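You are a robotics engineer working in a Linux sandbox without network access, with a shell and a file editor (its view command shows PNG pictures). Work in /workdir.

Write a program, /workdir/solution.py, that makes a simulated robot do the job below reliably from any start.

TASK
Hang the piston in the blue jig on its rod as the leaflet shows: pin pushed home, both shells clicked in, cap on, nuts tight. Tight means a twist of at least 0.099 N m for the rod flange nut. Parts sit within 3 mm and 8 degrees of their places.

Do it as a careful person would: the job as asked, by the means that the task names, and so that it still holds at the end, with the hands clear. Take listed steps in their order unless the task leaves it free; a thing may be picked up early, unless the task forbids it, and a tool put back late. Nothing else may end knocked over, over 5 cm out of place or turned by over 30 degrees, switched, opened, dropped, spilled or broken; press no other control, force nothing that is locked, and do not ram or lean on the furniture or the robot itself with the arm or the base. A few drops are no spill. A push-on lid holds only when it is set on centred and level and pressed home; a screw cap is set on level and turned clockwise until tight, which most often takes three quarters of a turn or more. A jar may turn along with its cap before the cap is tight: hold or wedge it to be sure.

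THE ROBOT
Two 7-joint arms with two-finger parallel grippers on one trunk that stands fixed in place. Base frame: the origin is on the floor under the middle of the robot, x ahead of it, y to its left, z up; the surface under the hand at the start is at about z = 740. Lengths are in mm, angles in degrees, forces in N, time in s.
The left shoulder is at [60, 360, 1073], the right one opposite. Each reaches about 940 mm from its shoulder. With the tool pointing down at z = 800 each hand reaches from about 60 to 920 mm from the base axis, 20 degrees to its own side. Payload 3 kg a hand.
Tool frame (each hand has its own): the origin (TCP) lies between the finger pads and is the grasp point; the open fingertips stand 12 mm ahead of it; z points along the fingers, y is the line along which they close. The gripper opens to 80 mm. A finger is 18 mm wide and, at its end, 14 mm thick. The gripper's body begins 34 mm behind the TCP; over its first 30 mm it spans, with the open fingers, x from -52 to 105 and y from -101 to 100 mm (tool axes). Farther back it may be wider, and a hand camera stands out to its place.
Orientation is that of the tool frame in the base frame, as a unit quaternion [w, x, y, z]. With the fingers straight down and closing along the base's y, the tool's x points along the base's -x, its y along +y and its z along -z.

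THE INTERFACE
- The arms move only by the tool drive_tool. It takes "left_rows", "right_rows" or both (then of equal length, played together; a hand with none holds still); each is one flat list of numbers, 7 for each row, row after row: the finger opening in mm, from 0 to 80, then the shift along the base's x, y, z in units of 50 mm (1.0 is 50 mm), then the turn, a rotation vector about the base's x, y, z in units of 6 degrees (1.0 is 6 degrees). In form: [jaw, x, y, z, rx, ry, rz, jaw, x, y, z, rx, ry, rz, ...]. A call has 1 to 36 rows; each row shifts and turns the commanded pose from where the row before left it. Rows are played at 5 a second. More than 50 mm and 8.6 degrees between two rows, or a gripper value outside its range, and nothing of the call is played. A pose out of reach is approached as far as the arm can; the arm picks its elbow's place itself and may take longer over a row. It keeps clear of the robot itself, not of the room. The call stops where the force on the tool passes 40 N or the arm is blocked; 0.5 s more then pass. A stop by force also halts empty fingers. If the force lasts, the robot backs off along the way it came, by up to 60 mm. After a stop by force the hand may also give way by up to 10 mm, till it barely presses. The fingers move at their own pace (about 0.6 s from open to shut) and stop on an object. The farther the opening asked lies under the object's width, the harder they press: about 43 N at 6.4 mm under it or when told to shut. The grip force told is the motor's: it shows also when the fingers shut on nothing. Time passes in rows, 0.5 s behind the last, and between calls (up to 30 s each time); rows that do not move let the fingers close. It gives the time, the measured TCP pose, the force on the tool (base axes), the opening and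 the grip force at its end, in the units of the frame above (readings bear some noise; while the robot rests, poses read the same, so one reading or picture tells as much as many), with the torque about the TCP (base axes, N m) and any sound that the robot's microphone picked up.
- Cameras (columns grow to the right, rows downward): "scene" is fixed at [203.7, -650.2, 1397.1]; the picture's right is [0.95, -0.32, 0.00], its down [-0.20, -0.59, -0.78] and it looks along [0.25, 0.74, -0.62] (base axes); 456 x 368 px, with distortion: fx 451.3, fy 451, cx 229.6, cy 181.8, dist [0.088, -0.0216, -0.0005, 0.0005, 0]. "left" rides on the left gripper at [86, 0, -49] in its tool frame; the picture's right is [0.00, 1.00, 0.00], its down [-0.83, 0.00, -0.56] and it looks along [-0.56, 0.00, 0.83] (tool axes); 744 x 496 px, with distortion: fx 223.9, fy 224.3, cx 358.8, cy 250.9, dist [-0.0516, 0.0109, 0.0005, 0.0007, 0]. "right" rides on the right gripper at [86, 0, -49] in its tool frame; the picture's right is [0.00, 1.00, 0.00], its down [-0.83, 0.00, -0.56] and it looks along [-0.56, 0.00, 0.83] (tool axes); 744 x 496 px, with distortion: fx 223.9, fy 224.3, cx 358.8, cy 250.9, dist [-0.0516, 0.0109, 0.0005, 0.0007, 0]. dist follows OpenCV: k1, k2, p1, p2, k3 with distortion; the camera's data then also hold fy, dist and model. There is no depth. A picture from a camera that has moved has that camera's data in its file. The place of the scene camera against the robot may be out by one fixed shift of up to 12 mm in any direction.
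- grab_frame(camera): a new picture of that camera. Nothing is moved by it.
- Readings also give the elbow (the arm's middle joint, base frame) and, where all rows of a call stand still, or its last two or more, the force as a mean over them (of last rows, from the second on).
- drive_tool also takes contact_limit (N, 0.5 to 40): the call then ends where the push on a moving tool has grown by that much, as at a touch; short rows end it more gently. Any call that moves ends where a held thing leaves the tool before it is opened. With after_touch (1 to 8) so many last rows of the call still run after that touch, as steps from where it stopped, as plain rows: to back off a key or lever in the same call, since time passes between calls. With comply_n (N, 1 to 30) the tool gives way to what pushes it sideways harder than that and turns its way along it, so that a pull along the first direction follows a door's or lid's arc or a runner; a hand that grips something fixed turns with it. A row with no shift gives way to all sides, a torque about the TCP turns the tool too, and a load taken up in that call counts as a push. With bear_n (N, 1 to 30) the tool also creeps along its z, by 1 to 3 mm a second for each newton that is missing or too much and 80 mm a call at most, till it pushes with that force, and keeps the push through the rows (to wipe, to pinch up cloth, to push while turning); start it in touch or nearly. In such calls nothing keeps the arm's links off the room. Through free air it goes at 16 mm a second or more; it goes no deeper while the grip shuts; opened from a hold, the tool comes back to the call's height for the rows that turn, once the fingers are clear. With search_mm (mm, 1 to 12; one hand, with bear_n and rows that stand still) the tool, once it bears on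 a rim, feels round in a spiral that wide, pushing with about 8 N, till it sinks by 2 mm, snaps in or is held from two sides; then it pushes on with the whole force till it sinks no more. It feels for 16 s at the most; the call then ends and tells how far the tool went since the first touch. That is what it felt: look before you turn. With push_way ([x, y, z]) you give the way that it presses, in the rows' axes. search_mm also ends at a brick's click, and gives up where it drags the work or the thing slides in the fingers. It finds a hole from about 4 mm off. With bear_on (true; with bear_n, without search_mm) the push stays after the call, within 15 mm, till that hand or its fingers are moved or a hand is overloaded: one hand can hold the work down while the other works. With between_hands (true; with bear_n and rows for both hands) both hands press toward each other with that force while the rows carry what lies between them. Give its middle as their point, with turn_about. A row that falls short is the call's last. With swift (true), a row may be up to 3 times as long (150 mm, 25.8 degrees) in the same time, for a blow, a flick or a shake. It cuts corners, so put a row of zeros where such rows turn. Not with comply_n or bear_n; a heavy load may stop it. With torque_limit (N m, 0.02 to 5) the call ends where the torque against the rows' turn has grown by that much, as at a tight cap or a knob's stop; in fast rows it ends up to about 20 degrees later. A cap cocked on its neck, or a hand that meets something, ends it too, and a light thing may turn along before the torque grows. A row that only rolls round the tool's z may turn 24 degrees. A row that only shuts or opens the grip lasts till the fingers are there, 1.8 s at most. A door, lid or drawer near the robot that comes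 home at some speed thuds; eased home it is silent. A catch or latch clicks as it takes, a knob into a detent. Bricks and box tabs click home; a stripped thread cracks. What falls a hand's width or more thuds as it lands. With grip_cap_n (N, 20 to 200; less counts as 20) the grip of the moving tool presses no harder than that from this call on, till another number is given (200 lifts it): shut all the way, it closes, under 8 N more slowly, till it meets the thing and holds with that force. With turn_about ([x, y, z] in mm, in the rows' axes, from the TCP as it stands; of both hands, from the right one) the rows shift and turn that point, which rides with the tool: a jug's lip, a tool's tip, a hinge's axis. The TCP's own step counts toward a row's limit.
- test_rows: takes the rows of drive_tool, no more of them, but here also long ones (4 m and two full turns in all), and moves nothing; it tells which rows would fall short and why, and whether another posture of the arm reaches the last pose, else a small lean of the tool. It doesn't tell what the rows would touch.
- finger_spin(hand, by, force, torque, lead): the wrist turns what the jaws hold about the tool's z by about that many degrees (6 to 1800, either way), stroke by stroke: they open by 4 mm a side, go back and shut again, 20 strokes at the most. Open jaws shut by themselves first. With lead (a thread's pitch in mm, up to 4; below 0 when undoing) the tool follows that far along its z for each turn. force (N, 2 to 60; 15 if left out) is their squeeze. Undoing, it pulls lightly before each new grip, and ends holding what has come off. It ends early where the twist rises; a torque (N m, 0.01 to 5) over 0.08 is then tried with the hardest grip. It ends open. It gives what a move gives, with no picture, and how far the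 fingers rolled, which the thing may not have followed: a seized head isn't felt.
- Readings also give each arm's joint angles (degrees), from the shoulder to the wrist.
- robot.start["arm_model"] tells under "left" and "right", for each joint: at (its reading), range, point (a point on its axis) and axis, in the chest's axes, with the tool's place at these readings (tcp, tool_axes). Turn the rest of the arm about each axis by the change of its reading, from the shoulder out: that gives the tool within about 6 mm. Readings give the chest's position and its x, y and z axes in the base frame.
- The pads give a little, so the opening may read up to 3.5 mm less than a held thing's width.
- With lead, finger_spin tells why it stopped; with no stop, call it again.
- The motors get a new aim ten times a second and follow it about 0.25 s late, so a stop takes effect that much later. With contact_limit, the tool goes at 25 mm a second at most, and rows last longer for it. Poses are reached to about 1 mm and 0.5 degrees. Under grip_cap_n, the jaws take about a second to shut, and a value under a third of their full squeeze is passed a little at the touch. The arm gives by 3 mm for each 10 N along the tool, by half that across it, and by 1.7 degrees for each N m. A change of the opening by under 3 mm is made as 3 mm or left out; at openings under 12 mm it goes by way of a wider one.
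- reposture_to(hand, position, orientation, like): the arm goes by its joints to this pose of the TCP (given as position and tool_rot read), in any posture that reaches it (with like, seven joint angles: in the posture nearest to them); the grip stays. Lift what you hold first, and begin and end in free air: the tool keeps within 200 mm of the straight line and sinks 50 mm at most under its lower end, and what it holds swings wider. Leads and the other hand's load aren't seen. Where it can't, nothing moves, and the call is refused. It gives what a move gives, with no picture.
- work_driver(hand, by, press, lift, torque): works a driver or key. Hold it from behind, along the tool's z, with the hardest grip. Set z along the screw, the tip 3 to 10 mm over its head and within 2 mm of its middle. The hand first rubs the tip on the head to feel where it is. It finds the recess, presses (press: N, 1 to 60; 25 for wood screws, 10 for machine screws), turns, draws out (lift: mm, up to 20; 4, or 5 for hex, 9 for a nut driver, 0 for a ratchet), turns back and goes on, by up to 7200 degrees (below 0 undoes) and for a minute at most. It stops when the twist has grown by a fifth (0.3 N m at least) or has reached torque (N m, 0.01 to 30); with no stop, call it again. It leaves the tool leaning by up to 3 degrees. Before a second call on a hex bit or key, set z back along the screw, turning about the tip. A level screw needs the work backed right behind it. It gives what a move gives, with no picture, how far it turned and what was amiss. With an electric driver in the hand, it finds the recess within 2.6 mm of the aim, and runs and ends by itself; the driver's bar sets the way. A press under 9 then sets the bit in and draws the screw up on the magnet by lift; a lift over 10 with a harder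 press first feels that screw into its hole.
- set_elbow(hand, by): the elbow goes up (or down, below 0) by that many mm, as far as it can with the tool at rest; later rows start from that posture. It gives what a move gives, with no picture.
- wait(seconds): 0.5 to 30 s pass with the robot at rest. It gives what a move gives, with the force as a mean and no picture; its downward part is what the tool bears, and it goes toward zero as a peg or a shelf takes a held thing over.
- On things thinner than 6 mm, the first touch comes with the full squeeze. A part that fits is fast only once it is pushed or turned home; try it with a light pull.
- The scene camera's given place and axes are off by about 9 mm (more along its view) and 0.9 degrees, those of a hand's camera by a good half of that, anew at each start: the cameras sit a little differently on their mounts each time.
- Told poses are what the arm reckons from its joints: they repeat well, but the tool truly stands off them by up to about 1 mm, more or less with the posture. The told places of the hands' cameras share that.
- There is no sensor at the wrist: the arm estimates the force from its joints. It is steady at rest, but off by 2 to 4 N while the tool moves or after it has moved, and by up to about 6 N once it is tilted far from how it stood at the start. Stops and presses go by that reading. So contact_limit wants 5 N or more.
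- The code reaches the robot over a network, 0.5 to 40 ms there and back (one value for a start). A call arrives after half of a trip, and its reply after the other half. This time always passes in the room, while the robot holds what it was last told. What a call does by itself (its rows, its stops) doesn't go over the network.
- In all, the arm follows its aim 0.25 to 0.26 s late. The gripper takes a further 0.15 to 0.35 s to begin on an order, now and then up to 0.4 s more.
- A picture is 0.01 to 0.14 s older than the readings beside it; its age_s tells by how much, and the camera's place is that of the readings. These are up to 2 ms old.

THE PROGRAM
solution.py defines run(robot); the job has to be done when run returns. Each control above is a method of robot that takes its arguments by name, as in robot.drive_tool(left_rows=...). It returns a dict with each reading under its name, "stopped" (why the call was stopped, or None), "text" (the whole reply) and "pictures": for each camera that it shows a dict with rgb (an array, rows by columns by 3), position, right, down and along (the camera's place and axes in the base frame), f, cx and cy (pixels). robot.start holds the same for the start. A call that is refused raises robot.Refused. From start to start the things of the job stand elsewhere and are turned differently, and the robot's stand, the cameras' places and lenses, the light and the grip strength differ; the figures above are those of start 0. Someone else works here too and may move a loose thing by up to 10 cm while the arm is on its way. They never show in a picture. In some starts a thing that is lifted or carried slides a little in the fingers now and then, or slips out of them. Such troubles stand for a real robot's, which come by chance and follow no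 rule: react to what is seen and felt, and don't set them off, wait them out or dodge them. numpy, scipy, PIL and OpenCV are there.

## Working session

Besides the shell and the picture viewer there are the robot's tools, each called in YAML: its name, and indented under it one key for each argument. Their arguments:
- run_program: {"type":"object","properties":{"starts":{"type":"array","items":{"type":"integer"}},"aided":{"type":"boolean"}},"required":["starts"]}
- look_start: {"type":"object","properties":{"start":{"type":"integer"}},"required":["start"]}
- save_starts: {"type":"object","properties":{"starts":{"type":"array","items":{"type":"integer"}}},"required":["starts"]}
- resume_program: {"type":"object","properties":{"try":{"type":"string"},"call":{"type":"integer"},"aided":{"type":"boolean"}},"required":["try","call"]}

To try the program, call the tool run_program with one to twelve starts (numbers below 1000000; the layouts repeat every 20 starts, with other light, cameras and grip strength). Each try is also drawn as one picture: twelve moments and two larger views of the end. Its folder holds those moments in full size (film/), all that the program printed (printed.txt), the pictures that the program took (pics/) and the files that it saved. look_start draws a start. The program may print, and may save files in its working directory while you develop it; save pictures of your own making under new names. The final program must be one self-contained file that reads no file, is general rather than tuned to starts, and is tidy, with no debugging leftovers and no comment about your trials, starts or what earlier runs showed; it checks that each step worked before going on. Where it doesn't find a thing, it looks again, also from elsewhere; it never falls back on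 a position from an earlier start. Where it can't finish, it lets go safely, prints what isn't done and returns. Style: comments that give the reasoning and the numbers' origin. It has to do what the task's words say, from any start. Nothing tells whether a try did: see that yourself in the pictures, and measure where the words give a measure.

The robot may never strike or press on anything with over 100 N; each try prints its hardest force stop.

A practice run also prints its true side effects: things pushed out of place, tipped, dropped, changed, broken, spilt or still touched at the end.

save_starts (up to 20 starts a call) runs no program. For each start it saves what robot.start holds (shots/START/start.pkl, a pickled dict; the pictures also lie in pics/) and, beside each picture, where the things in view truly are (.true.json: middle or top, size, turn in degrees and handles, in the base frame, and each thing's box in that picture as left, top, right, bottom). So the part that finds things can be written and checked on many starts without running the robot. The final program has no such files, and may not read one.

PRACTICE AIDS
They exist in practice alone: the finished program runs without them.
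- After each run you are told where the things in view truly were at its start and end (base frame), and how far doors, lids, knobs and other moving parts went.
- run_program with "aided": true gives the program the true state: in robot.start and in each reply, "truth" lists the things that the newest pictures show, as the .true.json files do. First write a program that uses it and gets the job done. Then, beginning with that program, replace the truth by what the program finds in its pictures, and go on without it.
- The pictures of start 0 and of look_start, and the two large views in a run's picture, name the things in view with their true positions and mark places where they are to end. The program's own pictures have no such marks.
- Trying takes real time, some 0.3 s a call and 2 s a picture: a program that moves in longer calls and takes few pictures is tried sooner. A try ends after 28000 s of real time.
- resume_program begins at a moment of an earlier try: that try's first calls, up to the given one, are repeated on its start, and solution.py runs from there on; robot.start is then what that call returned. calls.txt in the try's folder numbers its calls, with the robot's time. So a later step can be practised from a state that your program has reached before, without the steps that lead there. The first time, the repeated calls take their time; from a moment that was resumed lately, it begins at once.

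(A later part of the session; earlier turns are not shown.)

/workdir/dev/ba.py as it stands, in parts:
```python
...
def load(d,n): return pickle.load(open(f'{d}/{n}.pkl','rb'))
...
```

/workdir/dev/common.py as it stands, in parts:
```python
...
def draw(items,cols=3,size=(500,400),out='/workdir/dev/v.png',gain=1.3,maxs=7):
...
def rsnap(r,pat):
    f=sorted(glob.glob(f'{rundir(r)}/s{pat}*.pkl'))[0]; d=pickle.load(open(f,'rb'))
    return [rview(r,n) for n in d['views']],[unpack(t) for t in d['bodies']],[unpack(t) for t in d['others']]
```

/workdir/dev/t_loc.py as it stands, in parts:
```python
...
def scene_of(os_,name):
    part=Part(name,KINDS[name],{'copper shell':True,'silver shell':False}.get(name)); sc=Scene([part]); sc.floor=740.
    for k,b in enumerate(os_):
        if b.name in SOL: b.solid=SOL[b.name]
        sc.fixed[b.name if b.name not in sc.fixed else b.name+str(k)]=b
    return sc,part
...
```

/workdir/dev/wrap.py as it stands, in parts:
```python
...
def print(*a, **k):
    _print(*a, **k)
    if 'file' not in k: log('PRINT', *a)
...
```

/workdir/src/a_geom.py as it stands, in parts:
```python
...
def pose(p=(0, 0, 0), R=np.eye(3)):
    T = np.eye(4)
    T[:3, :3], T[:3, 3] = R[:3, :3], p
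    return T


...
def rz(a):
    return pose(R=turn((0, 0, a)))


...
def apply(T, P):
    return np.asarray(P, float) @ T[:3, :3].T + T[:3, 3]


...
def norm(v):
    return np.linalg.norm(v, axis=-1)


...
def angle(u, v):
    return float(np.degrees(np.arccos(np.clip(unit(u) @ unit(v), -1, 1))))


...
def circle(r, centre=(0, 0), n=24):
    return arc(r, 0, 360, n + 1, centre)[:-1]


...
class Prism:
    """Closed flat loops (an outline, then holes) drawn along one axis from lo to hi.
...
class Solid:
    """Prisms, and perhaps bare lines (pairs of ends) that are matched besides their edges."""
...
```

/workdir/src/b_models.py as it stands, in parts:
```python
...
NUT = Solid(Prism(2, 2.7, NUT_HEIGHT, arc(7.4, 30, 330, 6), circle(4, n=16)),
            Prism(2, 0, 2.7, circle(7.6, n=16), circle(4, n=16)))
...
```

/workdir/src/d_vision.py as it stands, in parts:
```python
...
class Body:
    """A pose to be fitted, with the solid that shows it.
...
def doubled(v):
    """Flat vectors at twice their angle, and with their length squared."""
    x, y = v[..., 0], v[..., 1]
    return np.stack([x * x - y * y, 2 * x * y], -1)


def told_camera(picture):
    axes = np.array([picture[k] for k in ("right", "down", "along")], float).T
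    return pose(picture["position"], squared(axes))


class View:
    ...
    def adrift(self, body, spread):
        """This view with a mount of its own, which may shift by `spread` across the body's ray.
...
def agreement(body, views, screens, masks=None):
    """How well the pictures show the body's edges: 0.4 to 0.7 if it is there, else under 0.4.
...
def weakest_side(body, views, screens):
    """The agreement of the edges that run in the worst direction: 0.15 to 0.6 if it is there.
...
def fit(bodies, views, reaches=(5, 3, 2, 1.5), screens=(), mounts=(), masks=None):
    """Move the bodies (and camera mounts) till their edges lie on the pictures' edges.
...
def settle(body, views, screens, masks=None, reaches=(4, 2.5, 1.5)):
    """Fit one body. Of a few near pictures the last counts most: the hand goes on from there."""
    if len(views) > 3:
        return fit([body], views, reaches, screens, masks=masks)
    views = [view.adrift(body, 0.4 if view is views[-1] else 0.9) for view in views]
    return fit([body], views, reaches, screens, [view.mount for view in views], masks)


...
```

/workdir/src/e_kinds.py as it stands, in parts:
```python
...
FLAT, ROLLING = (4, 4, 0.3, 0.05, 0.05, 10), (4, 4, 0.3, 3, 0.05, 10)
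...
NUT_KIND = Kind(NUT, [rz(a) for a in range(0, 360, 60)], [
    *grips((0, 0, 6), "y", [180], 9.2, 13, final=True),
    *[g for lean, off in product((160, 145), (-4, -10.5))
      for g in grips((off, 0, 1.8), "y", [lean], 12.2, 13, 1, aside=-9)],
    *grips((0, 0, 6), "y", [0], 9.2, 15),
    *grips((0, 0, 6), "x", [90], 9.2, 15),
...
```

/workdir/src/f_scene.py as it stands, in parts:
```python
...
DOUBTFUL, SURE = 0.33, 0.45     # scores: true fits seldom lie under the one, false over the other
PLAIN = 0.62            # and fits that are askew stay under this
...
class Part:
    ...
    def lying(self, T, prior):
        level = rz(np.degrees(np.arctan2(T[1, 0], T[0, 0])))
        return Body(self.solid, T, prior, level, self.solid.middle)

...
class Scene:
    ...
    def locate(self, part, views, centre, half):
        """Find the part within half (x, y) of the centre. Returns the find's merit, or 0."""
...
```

View /workdir/dev/v1.png

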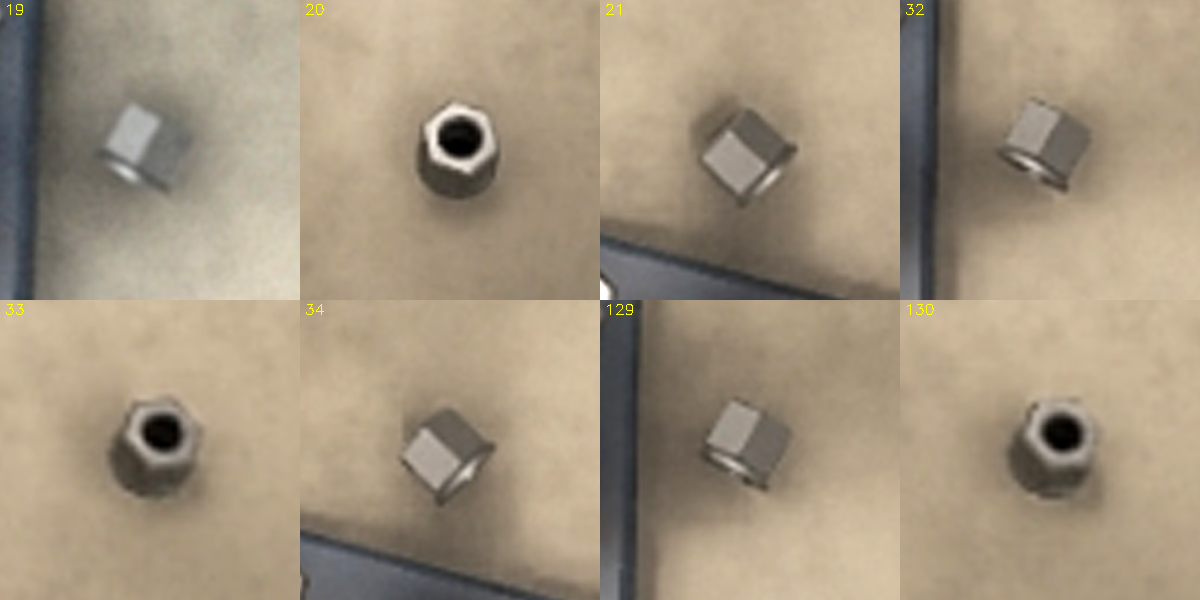

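View /workdir/dev/v2.png

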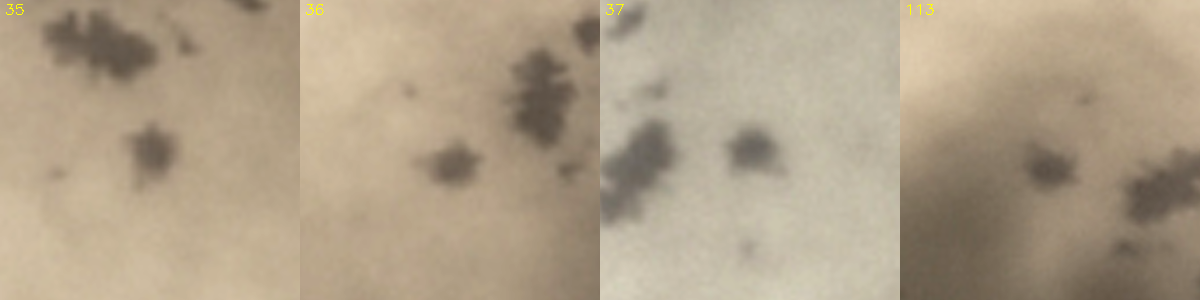

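```bash
cd /workdir; cat dev/common.py | head -80; cat dev/t_nut2.py; cat src/a_geom.py | sed -n 120,265p
```

```text
import sys,pickle,glob,json,time,os
G={}
def build(*extra):
    fs=sorted(glob.glob('/workdir/src/*.py'))
    return ''.join(open(f).read() for f in fs)
for f in sorted(glob.glob('/workdir/src/*.py')): exec(compile(open(f).read(),f,'exec'),globals())
np.set_printoptions(suppress=True,precision=2,linewidth=170)
def newmount(): return Body(None,np.eye(4),[6,6,6,.7,.7,.7])
def loadview(d,n,mounts):
    p=pickle.load(open(f'{d}/{n}.pkl','rb')); h=p['hand']; q=p['poses'][h+'_tool_rot']
    v=View(p,pose(p['poses'][h+'_position'],Rotation.from_quat([*q[1:],q[0]]).as_matrix()),p['poses'][h+'_width'],mounts[h]); v.n=n; v.raw=p['rgb']; return v
def truth(s):
    T={}
    for c in ['scene','right','left']:
        for t in json.load(open(f'/workdir/shots/{s%20}/pics/000_{c}.true.json'))['things']: T.setdefault((t['name'],tuple(t['centre'])),t)
    return list(T.values())
def draw(items,cols=3,size=(500,400),out='/workdir/dev/v.png',gain=1.3,maxs=7):
    # items: (view, bodies[, title])
    ims=[]
    for it in items:
        v,bs=it[:2]
        uvs=[edge_points(b,v,list(bs)+list(it[3] if len(it)>3 else []),2.0)[1] for b in bs]
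        uv=np.vstack([u for u in uvs]+[np.zeros((0,2))])
        if len(uv)==0: uv=np.array([[0,0],v.size])
        c=(uv.max(0)+uv.min(0))/2; s=min(maxs,(np.array(size)/((uv.max(0)-uv.min(0))*1.15+10)).min())
        M=np.array([[-s,0,size[0]/2+s*c[0]],[0,-s,size[1]/2+s*c[1]]])
        im=cv2.warpAffine(np.clip(v.rgb[:,:,::-1]*gain,0,255).astype(np.uint8),M,size,flags=cv2.INTER_CUBIC)
        for u,col in zip(uvs,[(0,255,0),(0,0,255),(255,255,0),(255,0,255),(0,255,255)]*5):
            for q in u@M[:,:2].T+M[:,2]: cv2.rectangle(im,(int(round(q[0])),int(round(q[1]))),(int(round(q[0]))+(s>3),int(round(q[1]))+(s>3)),col,-1)
        cv2.putText(im,str(it[2]) if len(it)>2 else str(getattr(v,'n','')),(4,14),0,0.5,(0,255,255)); ims.append(im)
    while len(ims)%cols: ims.append(ims[0]*0)
    cv2.imwrite(out,np.vstack([np.hstack(ims[i:i+cols]) for i in range(0,len(ims),cols)]))
def rundir(r): return sorted(glob.glob(f'/workdir/runs/{r}*'))[0]
_M={}
def rview(r,n,mounts=None):
    d=rundir(r); p=pickle.load(open(f'{d}/v{n:03d}.pkl','rb'))
    pic=dict(p['pic']); pic['rgb']=cv2.imread(f'{d}/v{n:03d}.jpg')[:,:,::-1]
    if mounts is None: m=newmount(); m.T=p['mount'].copy()
    else: m=mounts[p['side']]
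    v=View(pic,p['tool'],p['opening'],m); v.n=n; v.side=p['side']; v.truth=p['truth']; v.logged=p['mount']; return v
def unpack(t):
    name,T,held,prisms,lines,prior,frame,pivot=t
    b=Body(Solid(*[Prism(a,lo,hi,*loops,drawn=dr,floor=fl) for a,lo,hi,loops,dr,fl in prisms],lines=lines),T,prior,frame,pivot,held); b.name=name; return b
def rsnap(r,pat):
    f=sorted(glob.glob(f'{rundir(r)}/s{pat}*.pkl'))[0]; d=pickle.load(open(f,'rb'))
    return [rview(r,n) for n in d['views']],[unpack(t) for t in d['bodies']],[unpack(t) for t in d['others']]
__name__='x'; exec(open('/workdir/dev/t_loc.py').read())
def mk(h0,f1,fr=7.7,hr=7.4,bore=3.7,f0=0):
    s=Solid(Prism(2,h0,NUT_HEIGHT,arc(hr,30,330,6),circle(bore,n=16)),Prism(2,f0,f1,circle(fr,n=16),circle(bore,n=16))); s.skin=NUT.skin; return s
VAR=eval(sys.argv[2]); S=[mk(*v) for v in VAR]
cases=[]; cnt={}
for f in sorted(glob.glob('/workdir/runs/0[34]*/s*_loc_*nut.pkl'))[::-1]:
    d=pickle.load(open(f,'rb'))
    if len(d['views'])>3 or not d['bodies']: continue
    r=f.split('/')[-2]; tag=f.split('/')[-1][1:-4]
    T=d['bodies'][0][1]; ref=apply(T,NUT.middle)
    tr=[t for t in pickle.load(open(f"/workdir/runs/{r}/v{d['views'][-1]:03d}.pkl",'rb'))['truth'] if t['name'].endswith('nut')]
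    if not tr: continue
    t=min(tr,key=lambda t:norm(np.array(t['centre'])-ref))
    if norm(t['centre']-ref)>3 or ref[2]>760 or abs(angle(T[:3,2],(0,0,1))-t['tilt'])>10: continue
    k=round(t['tilt']/90); cnt[k]=cnt.get(k,0)+1
    if k==1 or cnt[k]<=30: cases.append((r,tag,k,np.array(t['centre'])))
res={}
for r,tag,k,c in cases[int(sys.argv[1])::2]:
    vs,bs,os_=rsnap(r,tag); row=[]
    for s in S:
        b=Body(s,bs[0].T,FLAT,bs[0].frame,NUT.middle); a=refit(b,vs,os_,NUDGES)
        fl=Body(s,pose(apply(a.T,NUT.middle))@rz(180)@pose(-apply(a.T,NUT.middle))@a.T,FLAT,bs[0].frame,NUT.middle)
        o=refit(fl,vs,os_,NUDGES) if k==1 else a
        w=a if a.score>=o.score else o
        row.append((w.score,a.score-o.score,norm(apply(w.T,NUT.middle)-c)))
    res.setdefault(k,[]).append(row)
    if k==1: print('  ',r[:3],r[9:],tag[:3],' | '.join('%.2f %+.2f'%x[:2] for x in row))
for k,x in res.items(): x=np.array(x); print(k,len(x),' | '.join('%.3f m%.3f e%.2f'%tuple(y) for y in np.abs(x).mean(0)))
    """A closed outline from its half at u >= 0."""
    half = np.asarray(half, float)
    other = half[::-1] * (-1, 1)
    return np.vstack([half, other[np.abs(other[:, 0]) > 1e-6]])


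def spaced(lo, hi, step):
    """Numbers from lo to hi, both included, at most step apart."""
    return np.linspace(lo, hi, int(np.ceil(norm(np.atleast_1d(hi - lo)) / step)) + 1)


class Prism:
    """Closed flat loops (an outline, then holes) drawn along one axis from lo to hi.

    The loops' coordinates are (y, z) along x, (x, z) along y and (x, y) along z. A prism that
    is not drawn has no edges to match; it still hides things and is in the way. A floor is one
    on which parts may lie.
    """

    def __init__(self, axis, lo, hi, *loops, drawn=True, floor=False):
        self.axis, self.lo, self.hi, self.loops = axis, lo, hi, loops
        self.drawn, self.floor = drawn, floor
        self.plane = [i for i in range(3) if i != axis]
        self.a = np.vstack(loops).astype(float)
        self.b = np.vstack([np.roll(loop, -1, 0) for loop in loops]).astype(float)
        self.before = np.vstack([np.roll(loop, 1, 0) for loop in loops]).astype(float)

    def lift(self, flat, level):
        P = np.empty((len(flat), 3))
        P[:, self.plane], P[:, self.axis] = flat, level
        return P

    def moved(self, d):
        return Prism(self.axis, self.lo + d[self.axis], self.hi + d[self.axis],
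                     *[loop + d[self.plane] for loop in self.loops], drawn=self.drawn)

    def faces(self):
        """The corners of the two end faces, and of all the side faces."""
        lo, hi = (self.lift(self.a, level) for level in (self.lo, self.hi))
        sides = np.stack([lo, self.lift(self.b, self.lo), self.lift(self.b, self.hi), hi], 1)
        return np.stack([lo, hi])[:, :len(self.loops[0])], sides

    def edges(self):
        """Ends of all edges, and the normals of the two faces at a smooth one (else zeros)."""
        n1, n2 = (unit(d[:, ::-1] * (1, -1)) for d in (self.a - self.before, self.b - self.a))
        smooth = ((n1 * n2).sum(1) > np.cos(np.radians(24)))[:, None]
        none = np.zeros((2 * len(self.a), 3))
        lo, hi = self.lift(self.a, self.lo), self.lift(self.a, self.hi)
        return (np.vstack([lo, hi, lo]),
                np.vstack([self.lift(self.b, self.lo), self.lift(self.b, self.hi), hi]),
                np.vstack([none, self.lift(n1 * smooth, 0)]),
                np.vstack([none, self.lift(n2 * smooth, 0)]))

    def skin(self, step):
        """Points about step apart all over the prism."""
        rim = np.vstack([spaced(a, b, step)[:-1] for a, b in zip(self.a, self.b)])
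        grid = np.meshgrid(*[spaced(u.min(), u.max(), step) for u in self.a.T])
        grid = np.stack(grid, -1).reshape(-1, 2)
        face = grid[self.contains(grid)]
        return np.vstack([self.lift(rim, level) for level in spaced(self.lo, self.hi, step)]
                         + [self.lift(face, level) for level in (self.lo, self.hi)])

    def contains(self, flat):
        a, b = self.a, self.b
        u, v = flat[:, :1], flat[:, 1:]
        spans = (a[:, 1] > v) != (b[:, 1] > v)
        at = a[:, 0] + (v - a[:, 1]) * (b[:, 0] - a[:, 0]) / (b[:, 1] - a[:, 1] + 1e-12)
        return (spans & (at > u)).sum(1) % 2 == 1

    def blocks(self, P, eye):
        """Which of the straight lines from the points P to the eye pass through the prism."""
        d = eye - P
        d = np.where(np.abs(d) < 1e-9, 1e-9, d)
        box = [self.lift(self.a.min(0)[None], self.lo), self.lift(self.a.max(0)[None], self.hi)]
        ta, tb = (box[0] - P) / d, (box[1] - P) / d
        t0 = np.maximum(np.minimum(ta, tb).max(1) - 1e-6, 0)
        t1 = np.minimum(np.maximum(ta, tb).min(1) + 1e-6, 1)
        out = t0 < t1
        i = np.flatnonzero(out)
        if len(i):
            s = (P[i] + d[i] * t0[i, None])[:, self.plane]
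            r = (d[i] * (t1 - t0)[i, None])[:, self.plane]
            e, w = self.b - self.a, self.a - s[:, None]
            det = r[:, :1] * e[:, 1] - r[:, 1:] * e[:, 0] + 1e-15
            on_ray = (w[..., 0] * e[:, 1] - w[..., 1] * e[:, 0]) / det
            on_edge = (w[..., 0] * r[:, 1:] - w[..., 1] * r[:, :1]) / det
            crosses = (on_ray > 0) & (on_ray < 1) & (on_edge >= 0) & (on_edge <= 1)
            out[i] = crosses.any(1) | self.contains(s)
        return out


class Solid:
    """Prisms, and perhaps bare lines (pairs of ends) that are matched besides their edges."""

    def __init__(self, *prisms, lines=(), grain=5.0):
        self.prisms, self.grain = prisms, grain
        self.lines = np.array(lines, float).reshape(-1, 2, 3)
        a, b = self.lines.transpose(1, 0, 2)
        parts = [p.edges() for p in prisms if p.drawn] + [(a, b, 0 * a, 0 * a)]
        self.a, self.b, self.n1, self.n2 = (np.vstack(x) for x in zip(*parts))

    @cached_property
    def skin(self):
        return np.vstack([p.skin(self.grain) for p in self.prisms])

    @cached_property
    def middle(self):
        return (self.a.min(0) + self.a.max(0)) / 2

    @cached_property
    def radius(self):
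        return norm(self.a - self.middle).max()

    def joined(self, other, d=(0, 0, 0)):
        """This solid with another one, whose origin comes to lie at d."""
        d = np.array(d, float)
        return Solid(*self.prisms, *[p.moved(d) for p in other.prisms], grain=self.grain,
                     lines=np.vstack([self.lines, other.lines + d]))

    def grounded(self, T):
        """The pose with T's turn in which the solid stands on z = 0, its middle over the origin."""
        x, y, _ = apply(T, self.middle)
        return shift(-x, -y, -apply(T, self.skin)[:, 2].min()) @ T

    def hides(self, P, eye):
        """P and the eye in the solid's own frame; a point on its surface does not hide itself."""
        P = P + 0.5 * unit(eye - P)
        out = np.zeros(len(P), bool)
        for prism in self.prisms:
            i = np.flatnonzero(~out)
            out[i] = prism.blocks(P[i], eye)
        return out

    def outline(self, eye, step, phase=0.5):
        """Points step apart on the edges that are seen from the eye, and the edges' directions."""
        view = eye - self.a
        shown = (self.n1 * view).sum(1) * (self.n2 * view).sum(1) <= 0
        length = norm(self.b - self.a) * shown
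        ends = np.cumsum(length)
        s = np.arange(step * phase, ends[-1], step)
        i = np.searchsorted(ends, s)
        along = unit(self.b[i] - self.a[i])
        P = self.b[i] - along * (ends[i] - s)[:, None]
        # An edge that points at the eye is only a dot in the picture.
        keep = ~self.hides(P, eye) & (np.abs((along * unit(eye - P)).sum(1)) < 0.96)
        return P[keep], along[keep]
```

```bash
cd /workdir; cat > dev/t_side.py <<'E'
__name__='x'; exec(open('/workdir/dev/t_loc.py').read())
items=[]
for tag in ('021','034','131'):
    vs,bs,os_=rsnap('042_start74',tag); sc,part=scene_of(os_,'first nut')
    best=[]
    for yaw in range(0,360,15):
        T=pose((521,-86,740))@rz(yaw)@NUT_KIND.rests[1].T
        b=settle(part.lying(T,FLAT),vs,os_); best.append((b.score,yaw,b))
    best.sort(key=lambda x:-x[0]); b=best[0][2]
    print(tag,[(round(s,2),y) for s,y,_ in best[:5]],apply(b.T,NUT.middle),'weak',weakest_side(b,vs,os_),[round(agreement(b,[v],os_),2) for v in vs])
    r=sc.locate(part,vs,np.array([521,-86,740.]),(60,60)); print(' locate',r,[(round(h.score,2),apply(h.T,NUT.middle).round()) for h in part.hunches[:4]])
    for v in vs:
        w=v.adrift(b,0.9); b2=Body(NUT,b.T); fit([b2],[w],(3,2,1.5),os_,[w.mount]); items.append((w,[b2],'%d %.2f'%(v.n,b2.score),os_))
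draw(items,cols=3,size=(380,300),maxs=13)
E
python3 dev/t_side.py
```

```text
021 [(0.37, 60), (0.34, 75), (0.3, 45), (0.27, 240), (0.24, 255)] [521.44 -85.06 746.4 ] weak 0.2955326163440233 [0.35, 0.24, 0.38]
 locate 0.0 [(0.27, array([524., -86., 747.])), (0.26, array([524., -86., 746.])), (0.25, array([523., -86., 746.])), (0.22, array([548., -55., 754.]))]
034 [(0.36, 60), (0.33, 75), (0.27, 45), (0.27, 345), (0.25, 330)] [521.57 -85.22 746.42] weak 0.2639263052996892 [0.37, 0.24, 0.34]
 locate 0.0 [(0.33, array([523., -86., 746.])), (0.3, array([521., -88., 746.])), (0.29, array([521., -88., 746.])), (0.28, array([521., -88., 746.]))]
131 [(0.3, 60), (0.3, 345), (0.28, 75), (0.26, 165), (0.25, 150)] [521.67 -85.2  746.41] weak 0.1762586905762367 [0.36, 0.23, 0.19]
 locate 0.0 [(0.33, array([522., -86., 748.])), (0.3, array([521., -88., 747.])), (0.28, array([521., -88., 746.])), (0.28, array([521., -88., 746.]))]
```

View /workdir/dev/v.png

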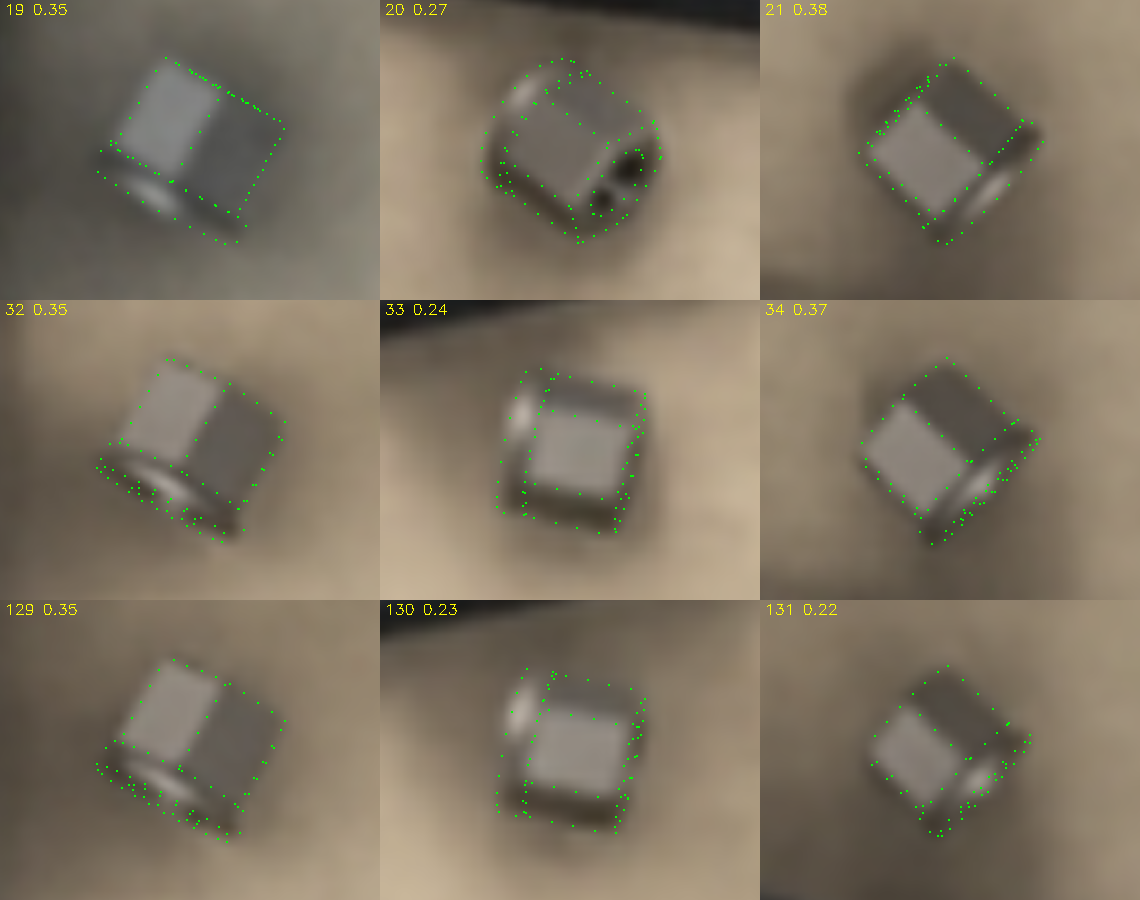

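```bash
cd /workdir; cat dev/t_reg.py; cat dev/two.sh; cat > dev/t_side2.py <<'E'
__name__='x'; exec(open('/workdir/dev/t_loc.py').read())
_settle=settle
def settle(body,*a,**k):
    m0=apply(body.T,NUT.middle); z0=body.T[:3,2].copy(); b=_settle(body,*a,**k); z=b.T[:3,2]
    if norm(m0-(521,-86,746))<8: print('   ',m0.round(1),'ax',round(np.degrees(np.arctan2(z0[1],z0[0]))),z0[2].round(2),'->',apply(b.T,NUT.middle).round(1),round(np.degrees(np.arctan2(z[1],z[0]))),z[2].round(2),'%.2f'%b.score,'lean'*bool(b.prior[2]==5))
    return b
for tag in ('021','131'):
    vs,bs,os_=rsnap('042_start74',tag); sc,part=scene_of(os_,'first nut'); part.last=np.array([521,-86,746.])
    print(tag); T=pose((521,-86,740))@rz(60)@NUT_KIND.rests[1].T; settle(part.lying(T,FLAT),vs,os_)
    r=sc.locate(part,vs,np.array([521,-86,740.]),(60,60)); print(' locate',r)
E
python3 dev/t_side2.py
```

```text
# t_reg.py part RUNGLOB: locate (no earlier pose) on near snapshots of parts that lie flat; print the odd ones
__name__='x'; exec(open('/workdir/dev/t_loc.py').read())
n=0; T=0; lo=0
for f in sorted(glob.glob(f'/workdir/runs/{sys.argv[2]}/s*_loc_*.pkl'))[int(sys.argv[1])::2]:
    d=pickle.load(open(f,'rb'))
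    if len(d['views'])>3 or not d['bodies']: continue
    r=f.split('/')[-2]; tag=f.split('/')[-1][1:-4]; name=tag[8:].replace('_',' ')
    vs,bs,os_=rsnap(r,tag); sc,part=scene_of(os_,name)
    tr=[t for t in vs[-1].truth if t['name'].endswith(NAMES[name])]
    if not tr: continue
    mid=(part.solid.skin.min(0)+part.solid.skin.max(0))/2; ref=apply(bs[0].T,mid)
    t=min(tr,key=lambda t:norm(np.array(t['centre'])-ref)); c=np.array(t['centre'])
    if norm(c-ref)>10 or c[2]>800: continue
    t0=time.process_time(); m=sc.locate(part,vs,c+(3,-3,0),(25,25)); T+=time.process_time()-t0; n+=1; lo+=m<SURE
    e=norm(c-apply(part.body.T,mid)) if m else 99
    if e>2.5 or part.body.prior[2]==5: print(r[:3]+':'+r[9:],tag,'tilt',t['tilt'],'e%.1f old %.1f'%(e,norm(c-ref)),('up %s sc %.2f %s'%(part.body.T[2,:3].round(2),part.body.score,'LEAN'*bool(part.body.prior[2]==5))) if m else 'NONE',flush=True)
print('n',n,'unsure',lo,'cpu/n %.1f'%(T/n))
#!/bin/bash
cd /workdir; export OMP_NUM_THREADS=1
timeout 560 python3 dev/$1 0 "${@:2}" > /tmp/a0.txt 2>&1 & timeout 560 python3 dev/$1 1 "${@:2}" > /tmp/a1.txt 2>&1; wait; sort /tmp/a0.txt /tmp/a1.txt
021
    [521.  -86.  746.4] ax -30 0.0 -> [521.4 -85.1 746.4] -28 -0.0 0.37 
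    [524. -86. 746.] ax 0 1.0 -> [523.5 -85.9 746. ] -143 1.0 0.25 
    [524. -86. 746.] ax 0 1.0 -> [523.8 -86.2 746. ] -147 1.0 0.26 
    [525.5 -84.5 746. ] ax 90 -1.0 -> [524.6 -84.6 746. ] 131 -1.0 0.21 
    [523.5 -85.9 746. ] ax -143 1.0 -> [523.8 -85.9 746.5] -177 1.0 0.27 lean
 locate 0.0
131
    [521.  -86.  746.4] ax -30 0.0 -> [521.7 -85.2 746.4] -29 0.0 0.30 
    [521.  -87.5 746. ] ax -90 -1.0 -> [520.5 -88.  746. ] 98 -1.0 0.28 
    [521.  -87.5 746. ] ax 108 -1.0 -> [520.7 -88.  746. ] 33 -1.0 0.28 
    [522.5 -86.  746. ] ax 0 1.0 -> [522.3 -85.9 746. ] 115 1.0 0.25 
    [522.5 -86.  746. ] ax 0 1.0 -> [522.  -86.1 746. ] 47 1.0 0.24 
    [524.  -86.  746.4] ax 143 0.0 -> [523.2 -86.1 746.4] 147 0.0 0.25 
    [520.5 -88.  746. ] ax 98 -1.0 -> [520.4 -88.1 745.8] 91 -1.0 0.27 lean
    [520.7 -88.  746. ] ax 33 -1.0 -> [520.8 -88.2 746. ] 16 -1.0 0.28 lean
    [522.3 -85.9 746. ] ax 115 1.0 -> [522.2 -86.  747. ] 121 1.0 0.25 lean
    [521. -86. 746.] ax 0 1.0 -> [521.6 -86.3 746.7] 70 1.0 0.25 lean
    [521.  -88.5 746. ] ax 90 -1.0 -> [520.5 -88.1 745.8] 86 -1.0 0.27 lean
    [521.  -88.5 746. ] ax 0 1.0 -> [520.5 -88.3 745.7] 176 0.99 0.28 lean
    [521.  -88.5 746. ] ax 88 -1.0 -> [520.4 -88.1 745.6] 113 -1.0 0.28 lean
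    [521.  -88.5 747.9] ax -81 -0.96 -> [520.2 -88.1 747.3] -86 -0.96 0.27 lean
    [523.5 -86.  747.3] ax 165 0.98 -> [522.5 -86.  747.6] 157 0.99 0.23 lean
    [521.  -88.5 747.3] ax 14 0.98 -> [521.2 -87.9 746.9] 37 0.99 0.30 lean
    [521.  -86.  749.2] ax 74 -0.53 -> [521.  -86.7 750.1] 71 -0.56 0.23 lean
    [521.  -86.  749.1] ax 66 0.72 -> [521.6 -85.7 747.9] 67 0.66 0.33 lean
 locate 0.0
```

```bash
cd /workdir; cat > dev/mk_nutcases.py <<'E'
exec(open('/workdir/dev/common.py').read())
cases=[]
for f in sorted(glob.glob('/workdir/runs/0[234]*/s*_loc_*nut.pkl'))[::-1]:
    try: d=pickle.load(open(f,'rb'))
    except Exception: continue
    if len(d['views'])>3 or len(d['views'])<2: continue
    r=f.split('/')[-2]; tag=f.split('/')[-1][1:-4]
    ps=[pickle.load(open(f"/workdir/runs/{r}/v{n:03d}.pkl",'rb')) for n in d['views']]
    cams=[told_camera(p['pic']) for p in ps]
    others=[apply(t[1],NUT.middle) for t in d['others'] if 'nut' in t[0]]
    for t in ps[-1]['truth']:
        c=np.array(t['centre'])
        if t['name'].endswith('nut') and c[2]<765 and all(norm(c-o)>15 for o in others) and max(angle(c-C[:3,3],C[:3,2]) for C in cams)<32 and min(norm(c-C[:3,3]) for C in cams)<230:
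            cases.append((r,tag,t['tilt'],t['yaw'],c,bool(d['bodies'])))
from collections import Counter
print(len(cases),Counter((round(c[2]/45)*45,c[5]) for c in cases))
seen=Counter(); out=[]
for c in cases:
    key=(c[0],round(c[2]/45),tuple((c[4]/10).round()))
    seen[key]+=1
    if seen[key]<=(3 if round(c[2]/45) else 1): out.append(c)
up=[c for c in out if c[2]<20][:36]; out=[c for c in out if c[2]>=20]+up
print(len(out),Counter((round(c[2]/45)*45,c[5]) for c in out))
pickle.dump(out,open('/workdir/dev/nutcases.pkl','wb'))
E
python3 dev/mk_nutcases.py; nproc; free -g | head -2
```

```text
253 Counter({(0, True): 160, (90, True): 91, (90, False): 2})
65 Counter({(0, True): 36, (90, True): 29})
2
               total        used        free      shared  buff/cache   available
Mem:               3           0           3           0           0           3
```

```bash
cd /workdir; cat > dev/t_norm.py <<'E'
__name__='x'; exec(open('/workdir/dev/t_loc.py').read())
VAR=eval(sys.argv[2]); cases=pickle.load(open('/workdir/dev/nutcases.pkl','rb'))
def relight(v,p,sig,c=25):
    if not hasattr(v,'rgb0'): v.rgb0=v.rgb
    loc=cv2.GaussianBlur(v.rgb0.mean(2),(0,0),sig)
    v.rgb=v.rgb0*(np.clip(115/loc,0.5,2.2)**p)[...,None].astype(np.float32)
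    slopes = [cv2.Sobel(v.rgb, cv2.CV_32F, *d, scale=1 / 8) for d in ((1, 0), (0, 1))]
    edges = doubled(np.stack(slopes, -1)).sum(2); v.edges = edges / (norm(edges) + c)[..., None]
res={}
for r,tag,tilt,yaw,c,_ in cases[int(sys.argv[1])::2]:
    vs,bs,os_=rsnap(r,tag); row=[]
    for var in VAR:
        for v in vs: relight(v,*var)
        k=round(tilt/90)
        if k==1:
            sc,part=scene_of(os_,'first nut')
            b=max((settle(part.lying(pose((*c[:2],740))@rz(yaw+a)@NUT_KIND.rests[1].T,FLAT),vs,os_) for a in range(0,360,45)),key=lambda b:b.score)
        else:
            sc,part=scene_of(os_,'first nut')
            b=max((settle(part.lying(pose((*c[:2],740))@rz(a)@NUT_KIND.rests[0].T,FLAT),vs,os_) for a in range(0,60,15)),key=lambda b:b.score)
        # best false find round about
        sc.decoys.append(Body(Solid(Prism(2,0,14,circle(11,n=12))),pose((*c[:2],740)))); part.last=c
        S=SURE; SURE=-1; PLAIN=-1; D=DOUBTFUL; DOUBTFUL=0.0
        m=sc.locate(part,vs,c,(70,70)); SURE=S; DOUBTFUL=D
        row.append((b.score,m))
    res.setdefault(k,[]).append(row)
    print(k,r[:3],r[9:],tag[:3],' | '.join('%.2f %.2f'%x for x in row),flush=True)
for k,x in res.items(): x=np.array(x); print('mean',k,len(x),' | '.join('%.3f %.3f'%tuple(y) for y in x.mean(0)))
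E
dev/two.sh t_norm.py "[(0,20),(0.5,20),(1,20),(1,10),(0,20,12)]"
```

```text
0 038 61 088 0.51 0.00 | 0.52 0.00 | 0.54 0.14 | 0.53 0.00 | 0.55 0.16
0 038 63 019 0.53 0.16 | 0.54 0.15 | 0.55 0.15 | 0.55 0.15 | 0.55 0.18
0 038 63 071 0.51 0.00 | 0.51 0.00 | 0.51 0.12 | 0.50 0.13 | 0.53 0.00
0 038 63 083 0.60 0.00 | 0.60 0.00 | 0.60 0.00 | 0.61 0.00 | 0.63 0.00
0 039 49 060 0.58 0.18 | 0.59 0.19 | 0.60 0.18 | 0.60 0.00 | 0.60 0.25
0 039 54 018 0.58 0.19 | 0.60 0.18 | 0.60 0.16 | 0.60 0.18 | 0.61 0.25
0 039 54 072 0.51 0.17 | 0.51 0.17 | 0.52 0.23 | 0.53 0.19 | 0.52 0.18
0 039 54 079 0.52 0.21 | 0.53 0.14 | 0.53 0.16 | 0.53 0.27 | 0.55 0.13
0 039 57 073 0.57 0.16 | 0.60 0.20 | 0.62 0.22 | 0.62 0.18 | 0.60 0.21
0 039 57 077 0.58 0.10 | 0.59 0.10 | 0.60 0.10 | 0.61 0.09 | 0.61 0.12
0 039 64 058 0.55 0.15 | 0.56 0.16 | 0.56 0.16 | 0.56 0.15 | 0.57 0.17
0 039 64 065 0.53 0.00 | 0.54 0.00 | 0.55 0.00 | 0.58 0.00 | 0.56 0.00
0 039 65 018 0.77 0.20 | 0.78 0.22 | 0.79 0.23 | 0.79 0.23 | 0.78 0.22
0 039 65 094 0.53 0.20 | 0.54 0.20 | 0.54 0.18 | 0.55 0.18 | 0.55 0.21
0 039 65 106 0.53 0.19 | 0.54 0.19 | 0.55 0.21 | 0.55 0.24 | 0.55 0.22
0 041 66 068 0.53 0.07 | 0.53 0.08 | 0.53 0.10 | 0.54 0.00 | 0.55 0.09
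0 041 66 190 0.58 0.16 | 0.61 0.17 | 0.63 0.17 | 0.65 0.14 | 0.60 0.18
0 041 68 103 0.65 0.12 | 0.66 0.15 | 0.67 0.18 | 0.69 0.16 | 0.68 0.16
0 041 68 107 0.55 0.00 | 0.56 0.00 | 0.57 0.00 | 0.57 0.00 | 0.59 0.00
0 041 69 060 0.53 0.03 | 0.55 0.00 | 0.56 0.00 | 0.56 0.18 | 0.56 0.21
0 041 71 087 0.68 0.22 | 0.68 0.21 | 0.68 0.21 | 0.69 0.16 | 0.70 0.28
0 041 72 089 0.53 0.09 | 0.55 0.10 | 0.56 0.11 | 0.57 0.07 | 0.56 0.12
0 041 73 076 0.51 0.21 | 0.52 0.23 | 0.54 0.24 | 0.54 0.26 | 0.54 0.23
0 041 73 089 0.55 0.14 | 0.57 0.15 | 0.59 0.17 | 0.60 0.16 | 0.58 0.18
0 041 86 061 0.56 0.10 | 0.56 0.09 | 0.57 0.10 | 0.58 0.08 | 0.59 0.00
0 042 74 018 0.52 0.20 | 0.54 0.20 | 0.54 0.21 | 0.55 0.22 | 0.54 0.23
0 042 75 072 0.47 0.18 | 0.50 0.20 | 0.51 0.23 | 0.52 0.24 | 0.51 0.22
0 042 76 084 0.54 0.12 | 0.56 0.13 | 0.56 0.13 | 0.58 0.00 | 0.57 0.13
0 042 77 199 0.38 0.13 | 0.41 0.15 | 0.44 0.16 | 0.44 0.17 | 0.40 0.16
0 042 77 204 0.49 0.00 | 0.53 0.00 | 0.54 0.00 | 0.54 0.00 | 0.53 0.00
0 042 77 208 0.62 0.11 | 0.63 0.12 | 0.64 0.13 | 0.65 0.12 | 0.65 0.13
0 042 78 207 0.54 0.19 | 0.54 0.19 | 0.56 0.19 | 0.55 0.07 | 0.56 0.24
0 042 78 217 0.55 0.00 | 0.56 0.08 | 0.57 0.00 | 0.57 0.00 | 0.58 0.09
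0 042 79 065 0.60 0.00 | 0.60 0.00 | 0.59 0.00 | 0.58 0.00 | 0.61 0.00
0 042 84 058 0.51 0.15 | 0.52 0.14 | 0.53 0.18 | 0.55 0.20 | 0.53 0.16
0 042 84 065 0.55 0.07 | 0.57 0.00 | 0.59 0.00 | 0.60 0.09 | 0.59 0.00
1 027 28 123 0.44 0.13 | 0.45 0.15 | 0.45 0.16 | 0.46 0.18 | 0.46 0.16
1 027 28 125 0.50 0.23 | 0.51 0.23 | 0.52 0.23 | 0.55 0.17 | 0.54 0.26
1 027 28 128 0.53 0.15 | 0.55 0.17 | 0.57 0.18 | 0.57 0.15 | 0.57 0.19
1 027 28 131 0.44 0.17 | 0.45 0.18 | 0.46 0.20 | 0.46 0.20 | 0.47 0.22
1 028 26 074 0.31 0.09 | 0.31 0.09 | 0.30 0.09 | 0.31 -0.09 | 0.32 0.13
1 028 26 227 0.39 0.10 | 0.40 0.09 | 0.39 0.08 | 0.39 0.07 | 0.40 0.10
1 028 26 230 0.35 0.21 | 0.35 0.22 | 0.36 0.20 | 0.37 0.16 | 0.38 0.28
1 028 26 232 0.42 0.12 | 0.42 0.12 | 0.42 0.09 | 0.41 0.08 | 0.44 0.16
1 028 26 253 0.29 0.13 | 0.31 0.13 | 0.31 0.18 | 0.34 0.14 | 0.32 0.16
1 028 26 256 0.40 0.23 | 0.40 0.24 | 0.41 0.25 | 0.41 0.22 | 0.42 0.29
1 028 26 258 0.18 0.26 | 0.19 0.27 | 0.19 0.27 | 0.20 0.20 | 0.21 0.34
1 032 36 097 0.49 0.08 | 0.50 0.09 | 0.49 0.10 | 0.50 0.00 | 0.52 0.12
1 033 34 027 0.44 0.20 | 0.44 0.21 | 0.44 0.21 | 0.46 0.22 | 0.47 0.14
1 033 34 030 0.37 0.16 | 0.37 0.16 | 0.37 0.16 | 0.37 0.17 | 0.40 0.17
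1 033 34 032 0.43 0.23 | 0.44 0.23 | 0.44 0.23 | 0.45 0.23 | 0.46 0.22
1 033 34 035 0.34 0.20 | 0.34 0.21 | 0.33 0.22 | 0.36 0.21 | 0.36 0.21
1 033 34 101 0.40 0.19 | 0.41 0.19 | 0.42 0.23 | 0.43 0.24 | 0.44 0.20
1 033 34 103 0.56 0.13 | 0.57 0.13 | 0.58 0.15 | 0.60 0.14 | 0.59 0.16
1 035 35 016 0.40 0.00 | 0.41 0.00 | 0.41 0.11 | 0.41 0.00 | 0.42 0.00
1 035 35 018 0.51 0.00 | 0.53 0.04 | 0.54 0.16 | 0.54 -0.14 | 0.53 0.12
1 035 35 027 0.43 0.12 | 0.44 0.15 | 0.46 0.19 | 0.49 0.14 | 0.47 0.17
1 041 66 139 0.29 0.18 | 0.29 0.18 | 0.30 0.18 | 0.29 0.17 | 0.32 0.21
1 041 66 164 0.30 0.18 | 0.31 0.18 | 0.31 0.09 | 0.33 0.10 | 0.32 0.21
1 041 66 172 0.30 0.18 | 0.32 0.19 | 0.35 0.20 | 0.36 0.19 | 0.33 0.20
1 041 66 181 0.55 0.16 | 0.56 0.08 | 0.56 0.08 | 0.57 0.04 | 0.58 0.18
1 041 66 186 0.51 0.25 | 0.52 0.26 | 0.53 0.27 | 0.54 0.23 | 0.54 0.30
1 042 74 283 0.37 0.20 | 0.38 0.20 | 0.38 0.20 | 0.38 0.21 | 0.39 0.21
1 042 74 305 0.31 0.20 | 0.32 0.21 | 0.34 0.21 | 0.35 0.21 | 0.33 0.23
1 042 74 324 0.33 0.23 | 0.33 0.26 | 0.34 0.25 | 0.34 0.26 | 0.34 0.26
mean 0 18 0.551 0.104 | 0.563 0.099 | 0.571 0.103 | 0.578 0.101 | 0.578 0.124
mean 0 18 0.552 0.128 | 0.565 0.140 | 0.575 0.162 | 0.580 0.138 | 0.578 0.159
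mean 1 14 0.417 0.158 | 0.424 0.166 | 0.431 0.179 | 0.440 0.137 | 0.442 0.196
mean 1 15 0.383 0.167 | 0.391 0.169 | 0.398 0.178 | 0.407 0.145 | 0.409 0.191
```

```bash
cd /workdir; cat dev/ed.py; cat > dev/t_side3.py <<'E'
__name__='x'; exec(open('/workdir/dev/t_loc.py').read())
cases=pickle.load(open('/workdir/dev/nutcases.pkl','rb'))
extra=[('042_start74',t,90,-119,np.array([521,-86,747.]),0) for t in ('021','034','131','150','175','188','207')]
cases=[c for c in cases if c[2]>20]+extra+[c for c in cases if c[2]<=20][:24]
from collections import Counter; C=Counter(); T=0
for r,tag,tilt,yaw,c,_ in cases[int(sys.argv[1])::2]:
    vs,bs,os_=rsnap(r,tag); sc,part=scene_of(os_,'first nut'); part.last=c; t0=time.process_time()
    m=sc.locate(part,vs,c+(10,-8,0),(60,60)); T+=time.process_time()-t0
    if m:
        e=norm(apply(part.body.T,NUT.middle)-c); z=part.body.T[:3,2]; dt=angle(z,(0,0,1))-tilt
        dy=(np.degrees(np.arctan2(z[1],z[0]))-yaw)%360 if tilt>20 else 0
        ok='ok' if e<2.5 and abs(dt)<15 else 'BAD'
    else: ok='none'
    C[round(tilt/90),ok]+=1
    if tilt>20 or ok!='ok': print(round(tilt),r[:3],r[9:],tag[:3],ok,('m %.2f e %.1f dt %.0f dy %.0f'%(m,e,dt,dy)) if m else '',flush=True)
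print(sorted(C.items()),'cpu %.0f'%T)
E
dev/two.sh t_side3.py
```

```text
import glob
def _f(k): return '/workdir/'+k if '/' in k else glob.glob('/workdir/src/%s_*.py'%k)[0]
def rep(k,old,new):
    f=_f(k); s=open(f).read(); assert s.count(old)==1,(s.count(old),old[:80]); open(f,'w').write(s.replace(old,new))
def between_(k,a,b,new):
    "replace from a (inclusive) up to b (exclusive)"
    f=_f(k); s=open(f).read(); assert s.count(a)==1,(s.count(a),a); i=s.index(a); j=s.index(b,i) if b else len(s); open(f,'w').write(s[:i]+new+s[j:])
0 042 77 199 BAD m 0.49 e 3.1 dt 20 dy 0
90 027 28 123 ok m 0.43 e 1.1 dt -0 dy 90
90 027 28 125 ok m 0.21 e 0.4 dt 4 dy 93
90 027 28 128 ok m 0.53 e 0.6 dt -0 dy 90
90 027 28 131 ok m 0.43 e 1.0 dt -0 dy 91
90 028 26 074 ok m 0.57 e 0.6 dt -0 dy 290
90 028 26 227 ok m 0.48 e 0.7 dt -0 dy 112
90 028 26 230 ok m 0.44 e 1.2 dt 0 dy 111
90 028 26 232 ok m 0.48 e 1.1 dt -0 dy 283
90 028 26 253 ok m 0.42 e 0.8 dt -0 dy 111
90 028 26 256 ok m 0.41 e 1.3 dt 0 dy 111
90 028 26 258 ok m 0.36 e 1.1 dt -0 dy 110
90 032 36 097 none 
90 033 34 027 BAD m 0.34 e 2.6 dt 0 dy 266
90 033 34 030 none 
90 033 34 032 ok m 0.45 e 0.7 dt 0 dy 90
90 033 34 035 BAD m 0.34 e 4.9 dt -90 dy 180
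90 033 34 101 none 
90 033 34 103 ok m 0.56 e 1.0 dt 0 dy 93
90 035 35 016 ok m 0.41 e 1.5 dt 0 dy 268
90 035 35 018 BAD m 0.57 e 2.7 dt 0 dy 271
90 035 35 027 ok m 0.37 e 1.2 dt 0 dy 269
90 041 66 139 ok m 0.40 e 0.8 dt 0 dy 71
90 041 66 164 ok m 0.40 e 0.8 dt -0 dy 70
90 041 66 172 ok m 0.48 e 0.6 dt 0 dy 69
90 041 66 181 ok m 0.55 e 0.9 dt 0 dy 91
90 041 66 186 ok m 0.51 e 0.9 dt -0 dy 91
90 042 74 021 none 
90 042 74 034 BAD m 0.33 e 3.0 dt -0 dy 270
90 042 74 131 none 
90 042 74 150 none 
90 042 74 175 none 
90 042 74 188 none 
90 042 74 207 none 
90 042 74 283 none 
90 042 74 305 none 
90 042 74 324 none 
[((0, 'BAD'), 1), ((0, 'ok'), 11), ((1, 'BAD'), 2), ((1, 'none'), 7), ((1, 'ok'), 9)] cpu 60
[((0, 'ok'), 12), ((1, 'BAD'), 2), ((1, 'none'), 5), ((1, 'ok'), 11)] cpu 68
```

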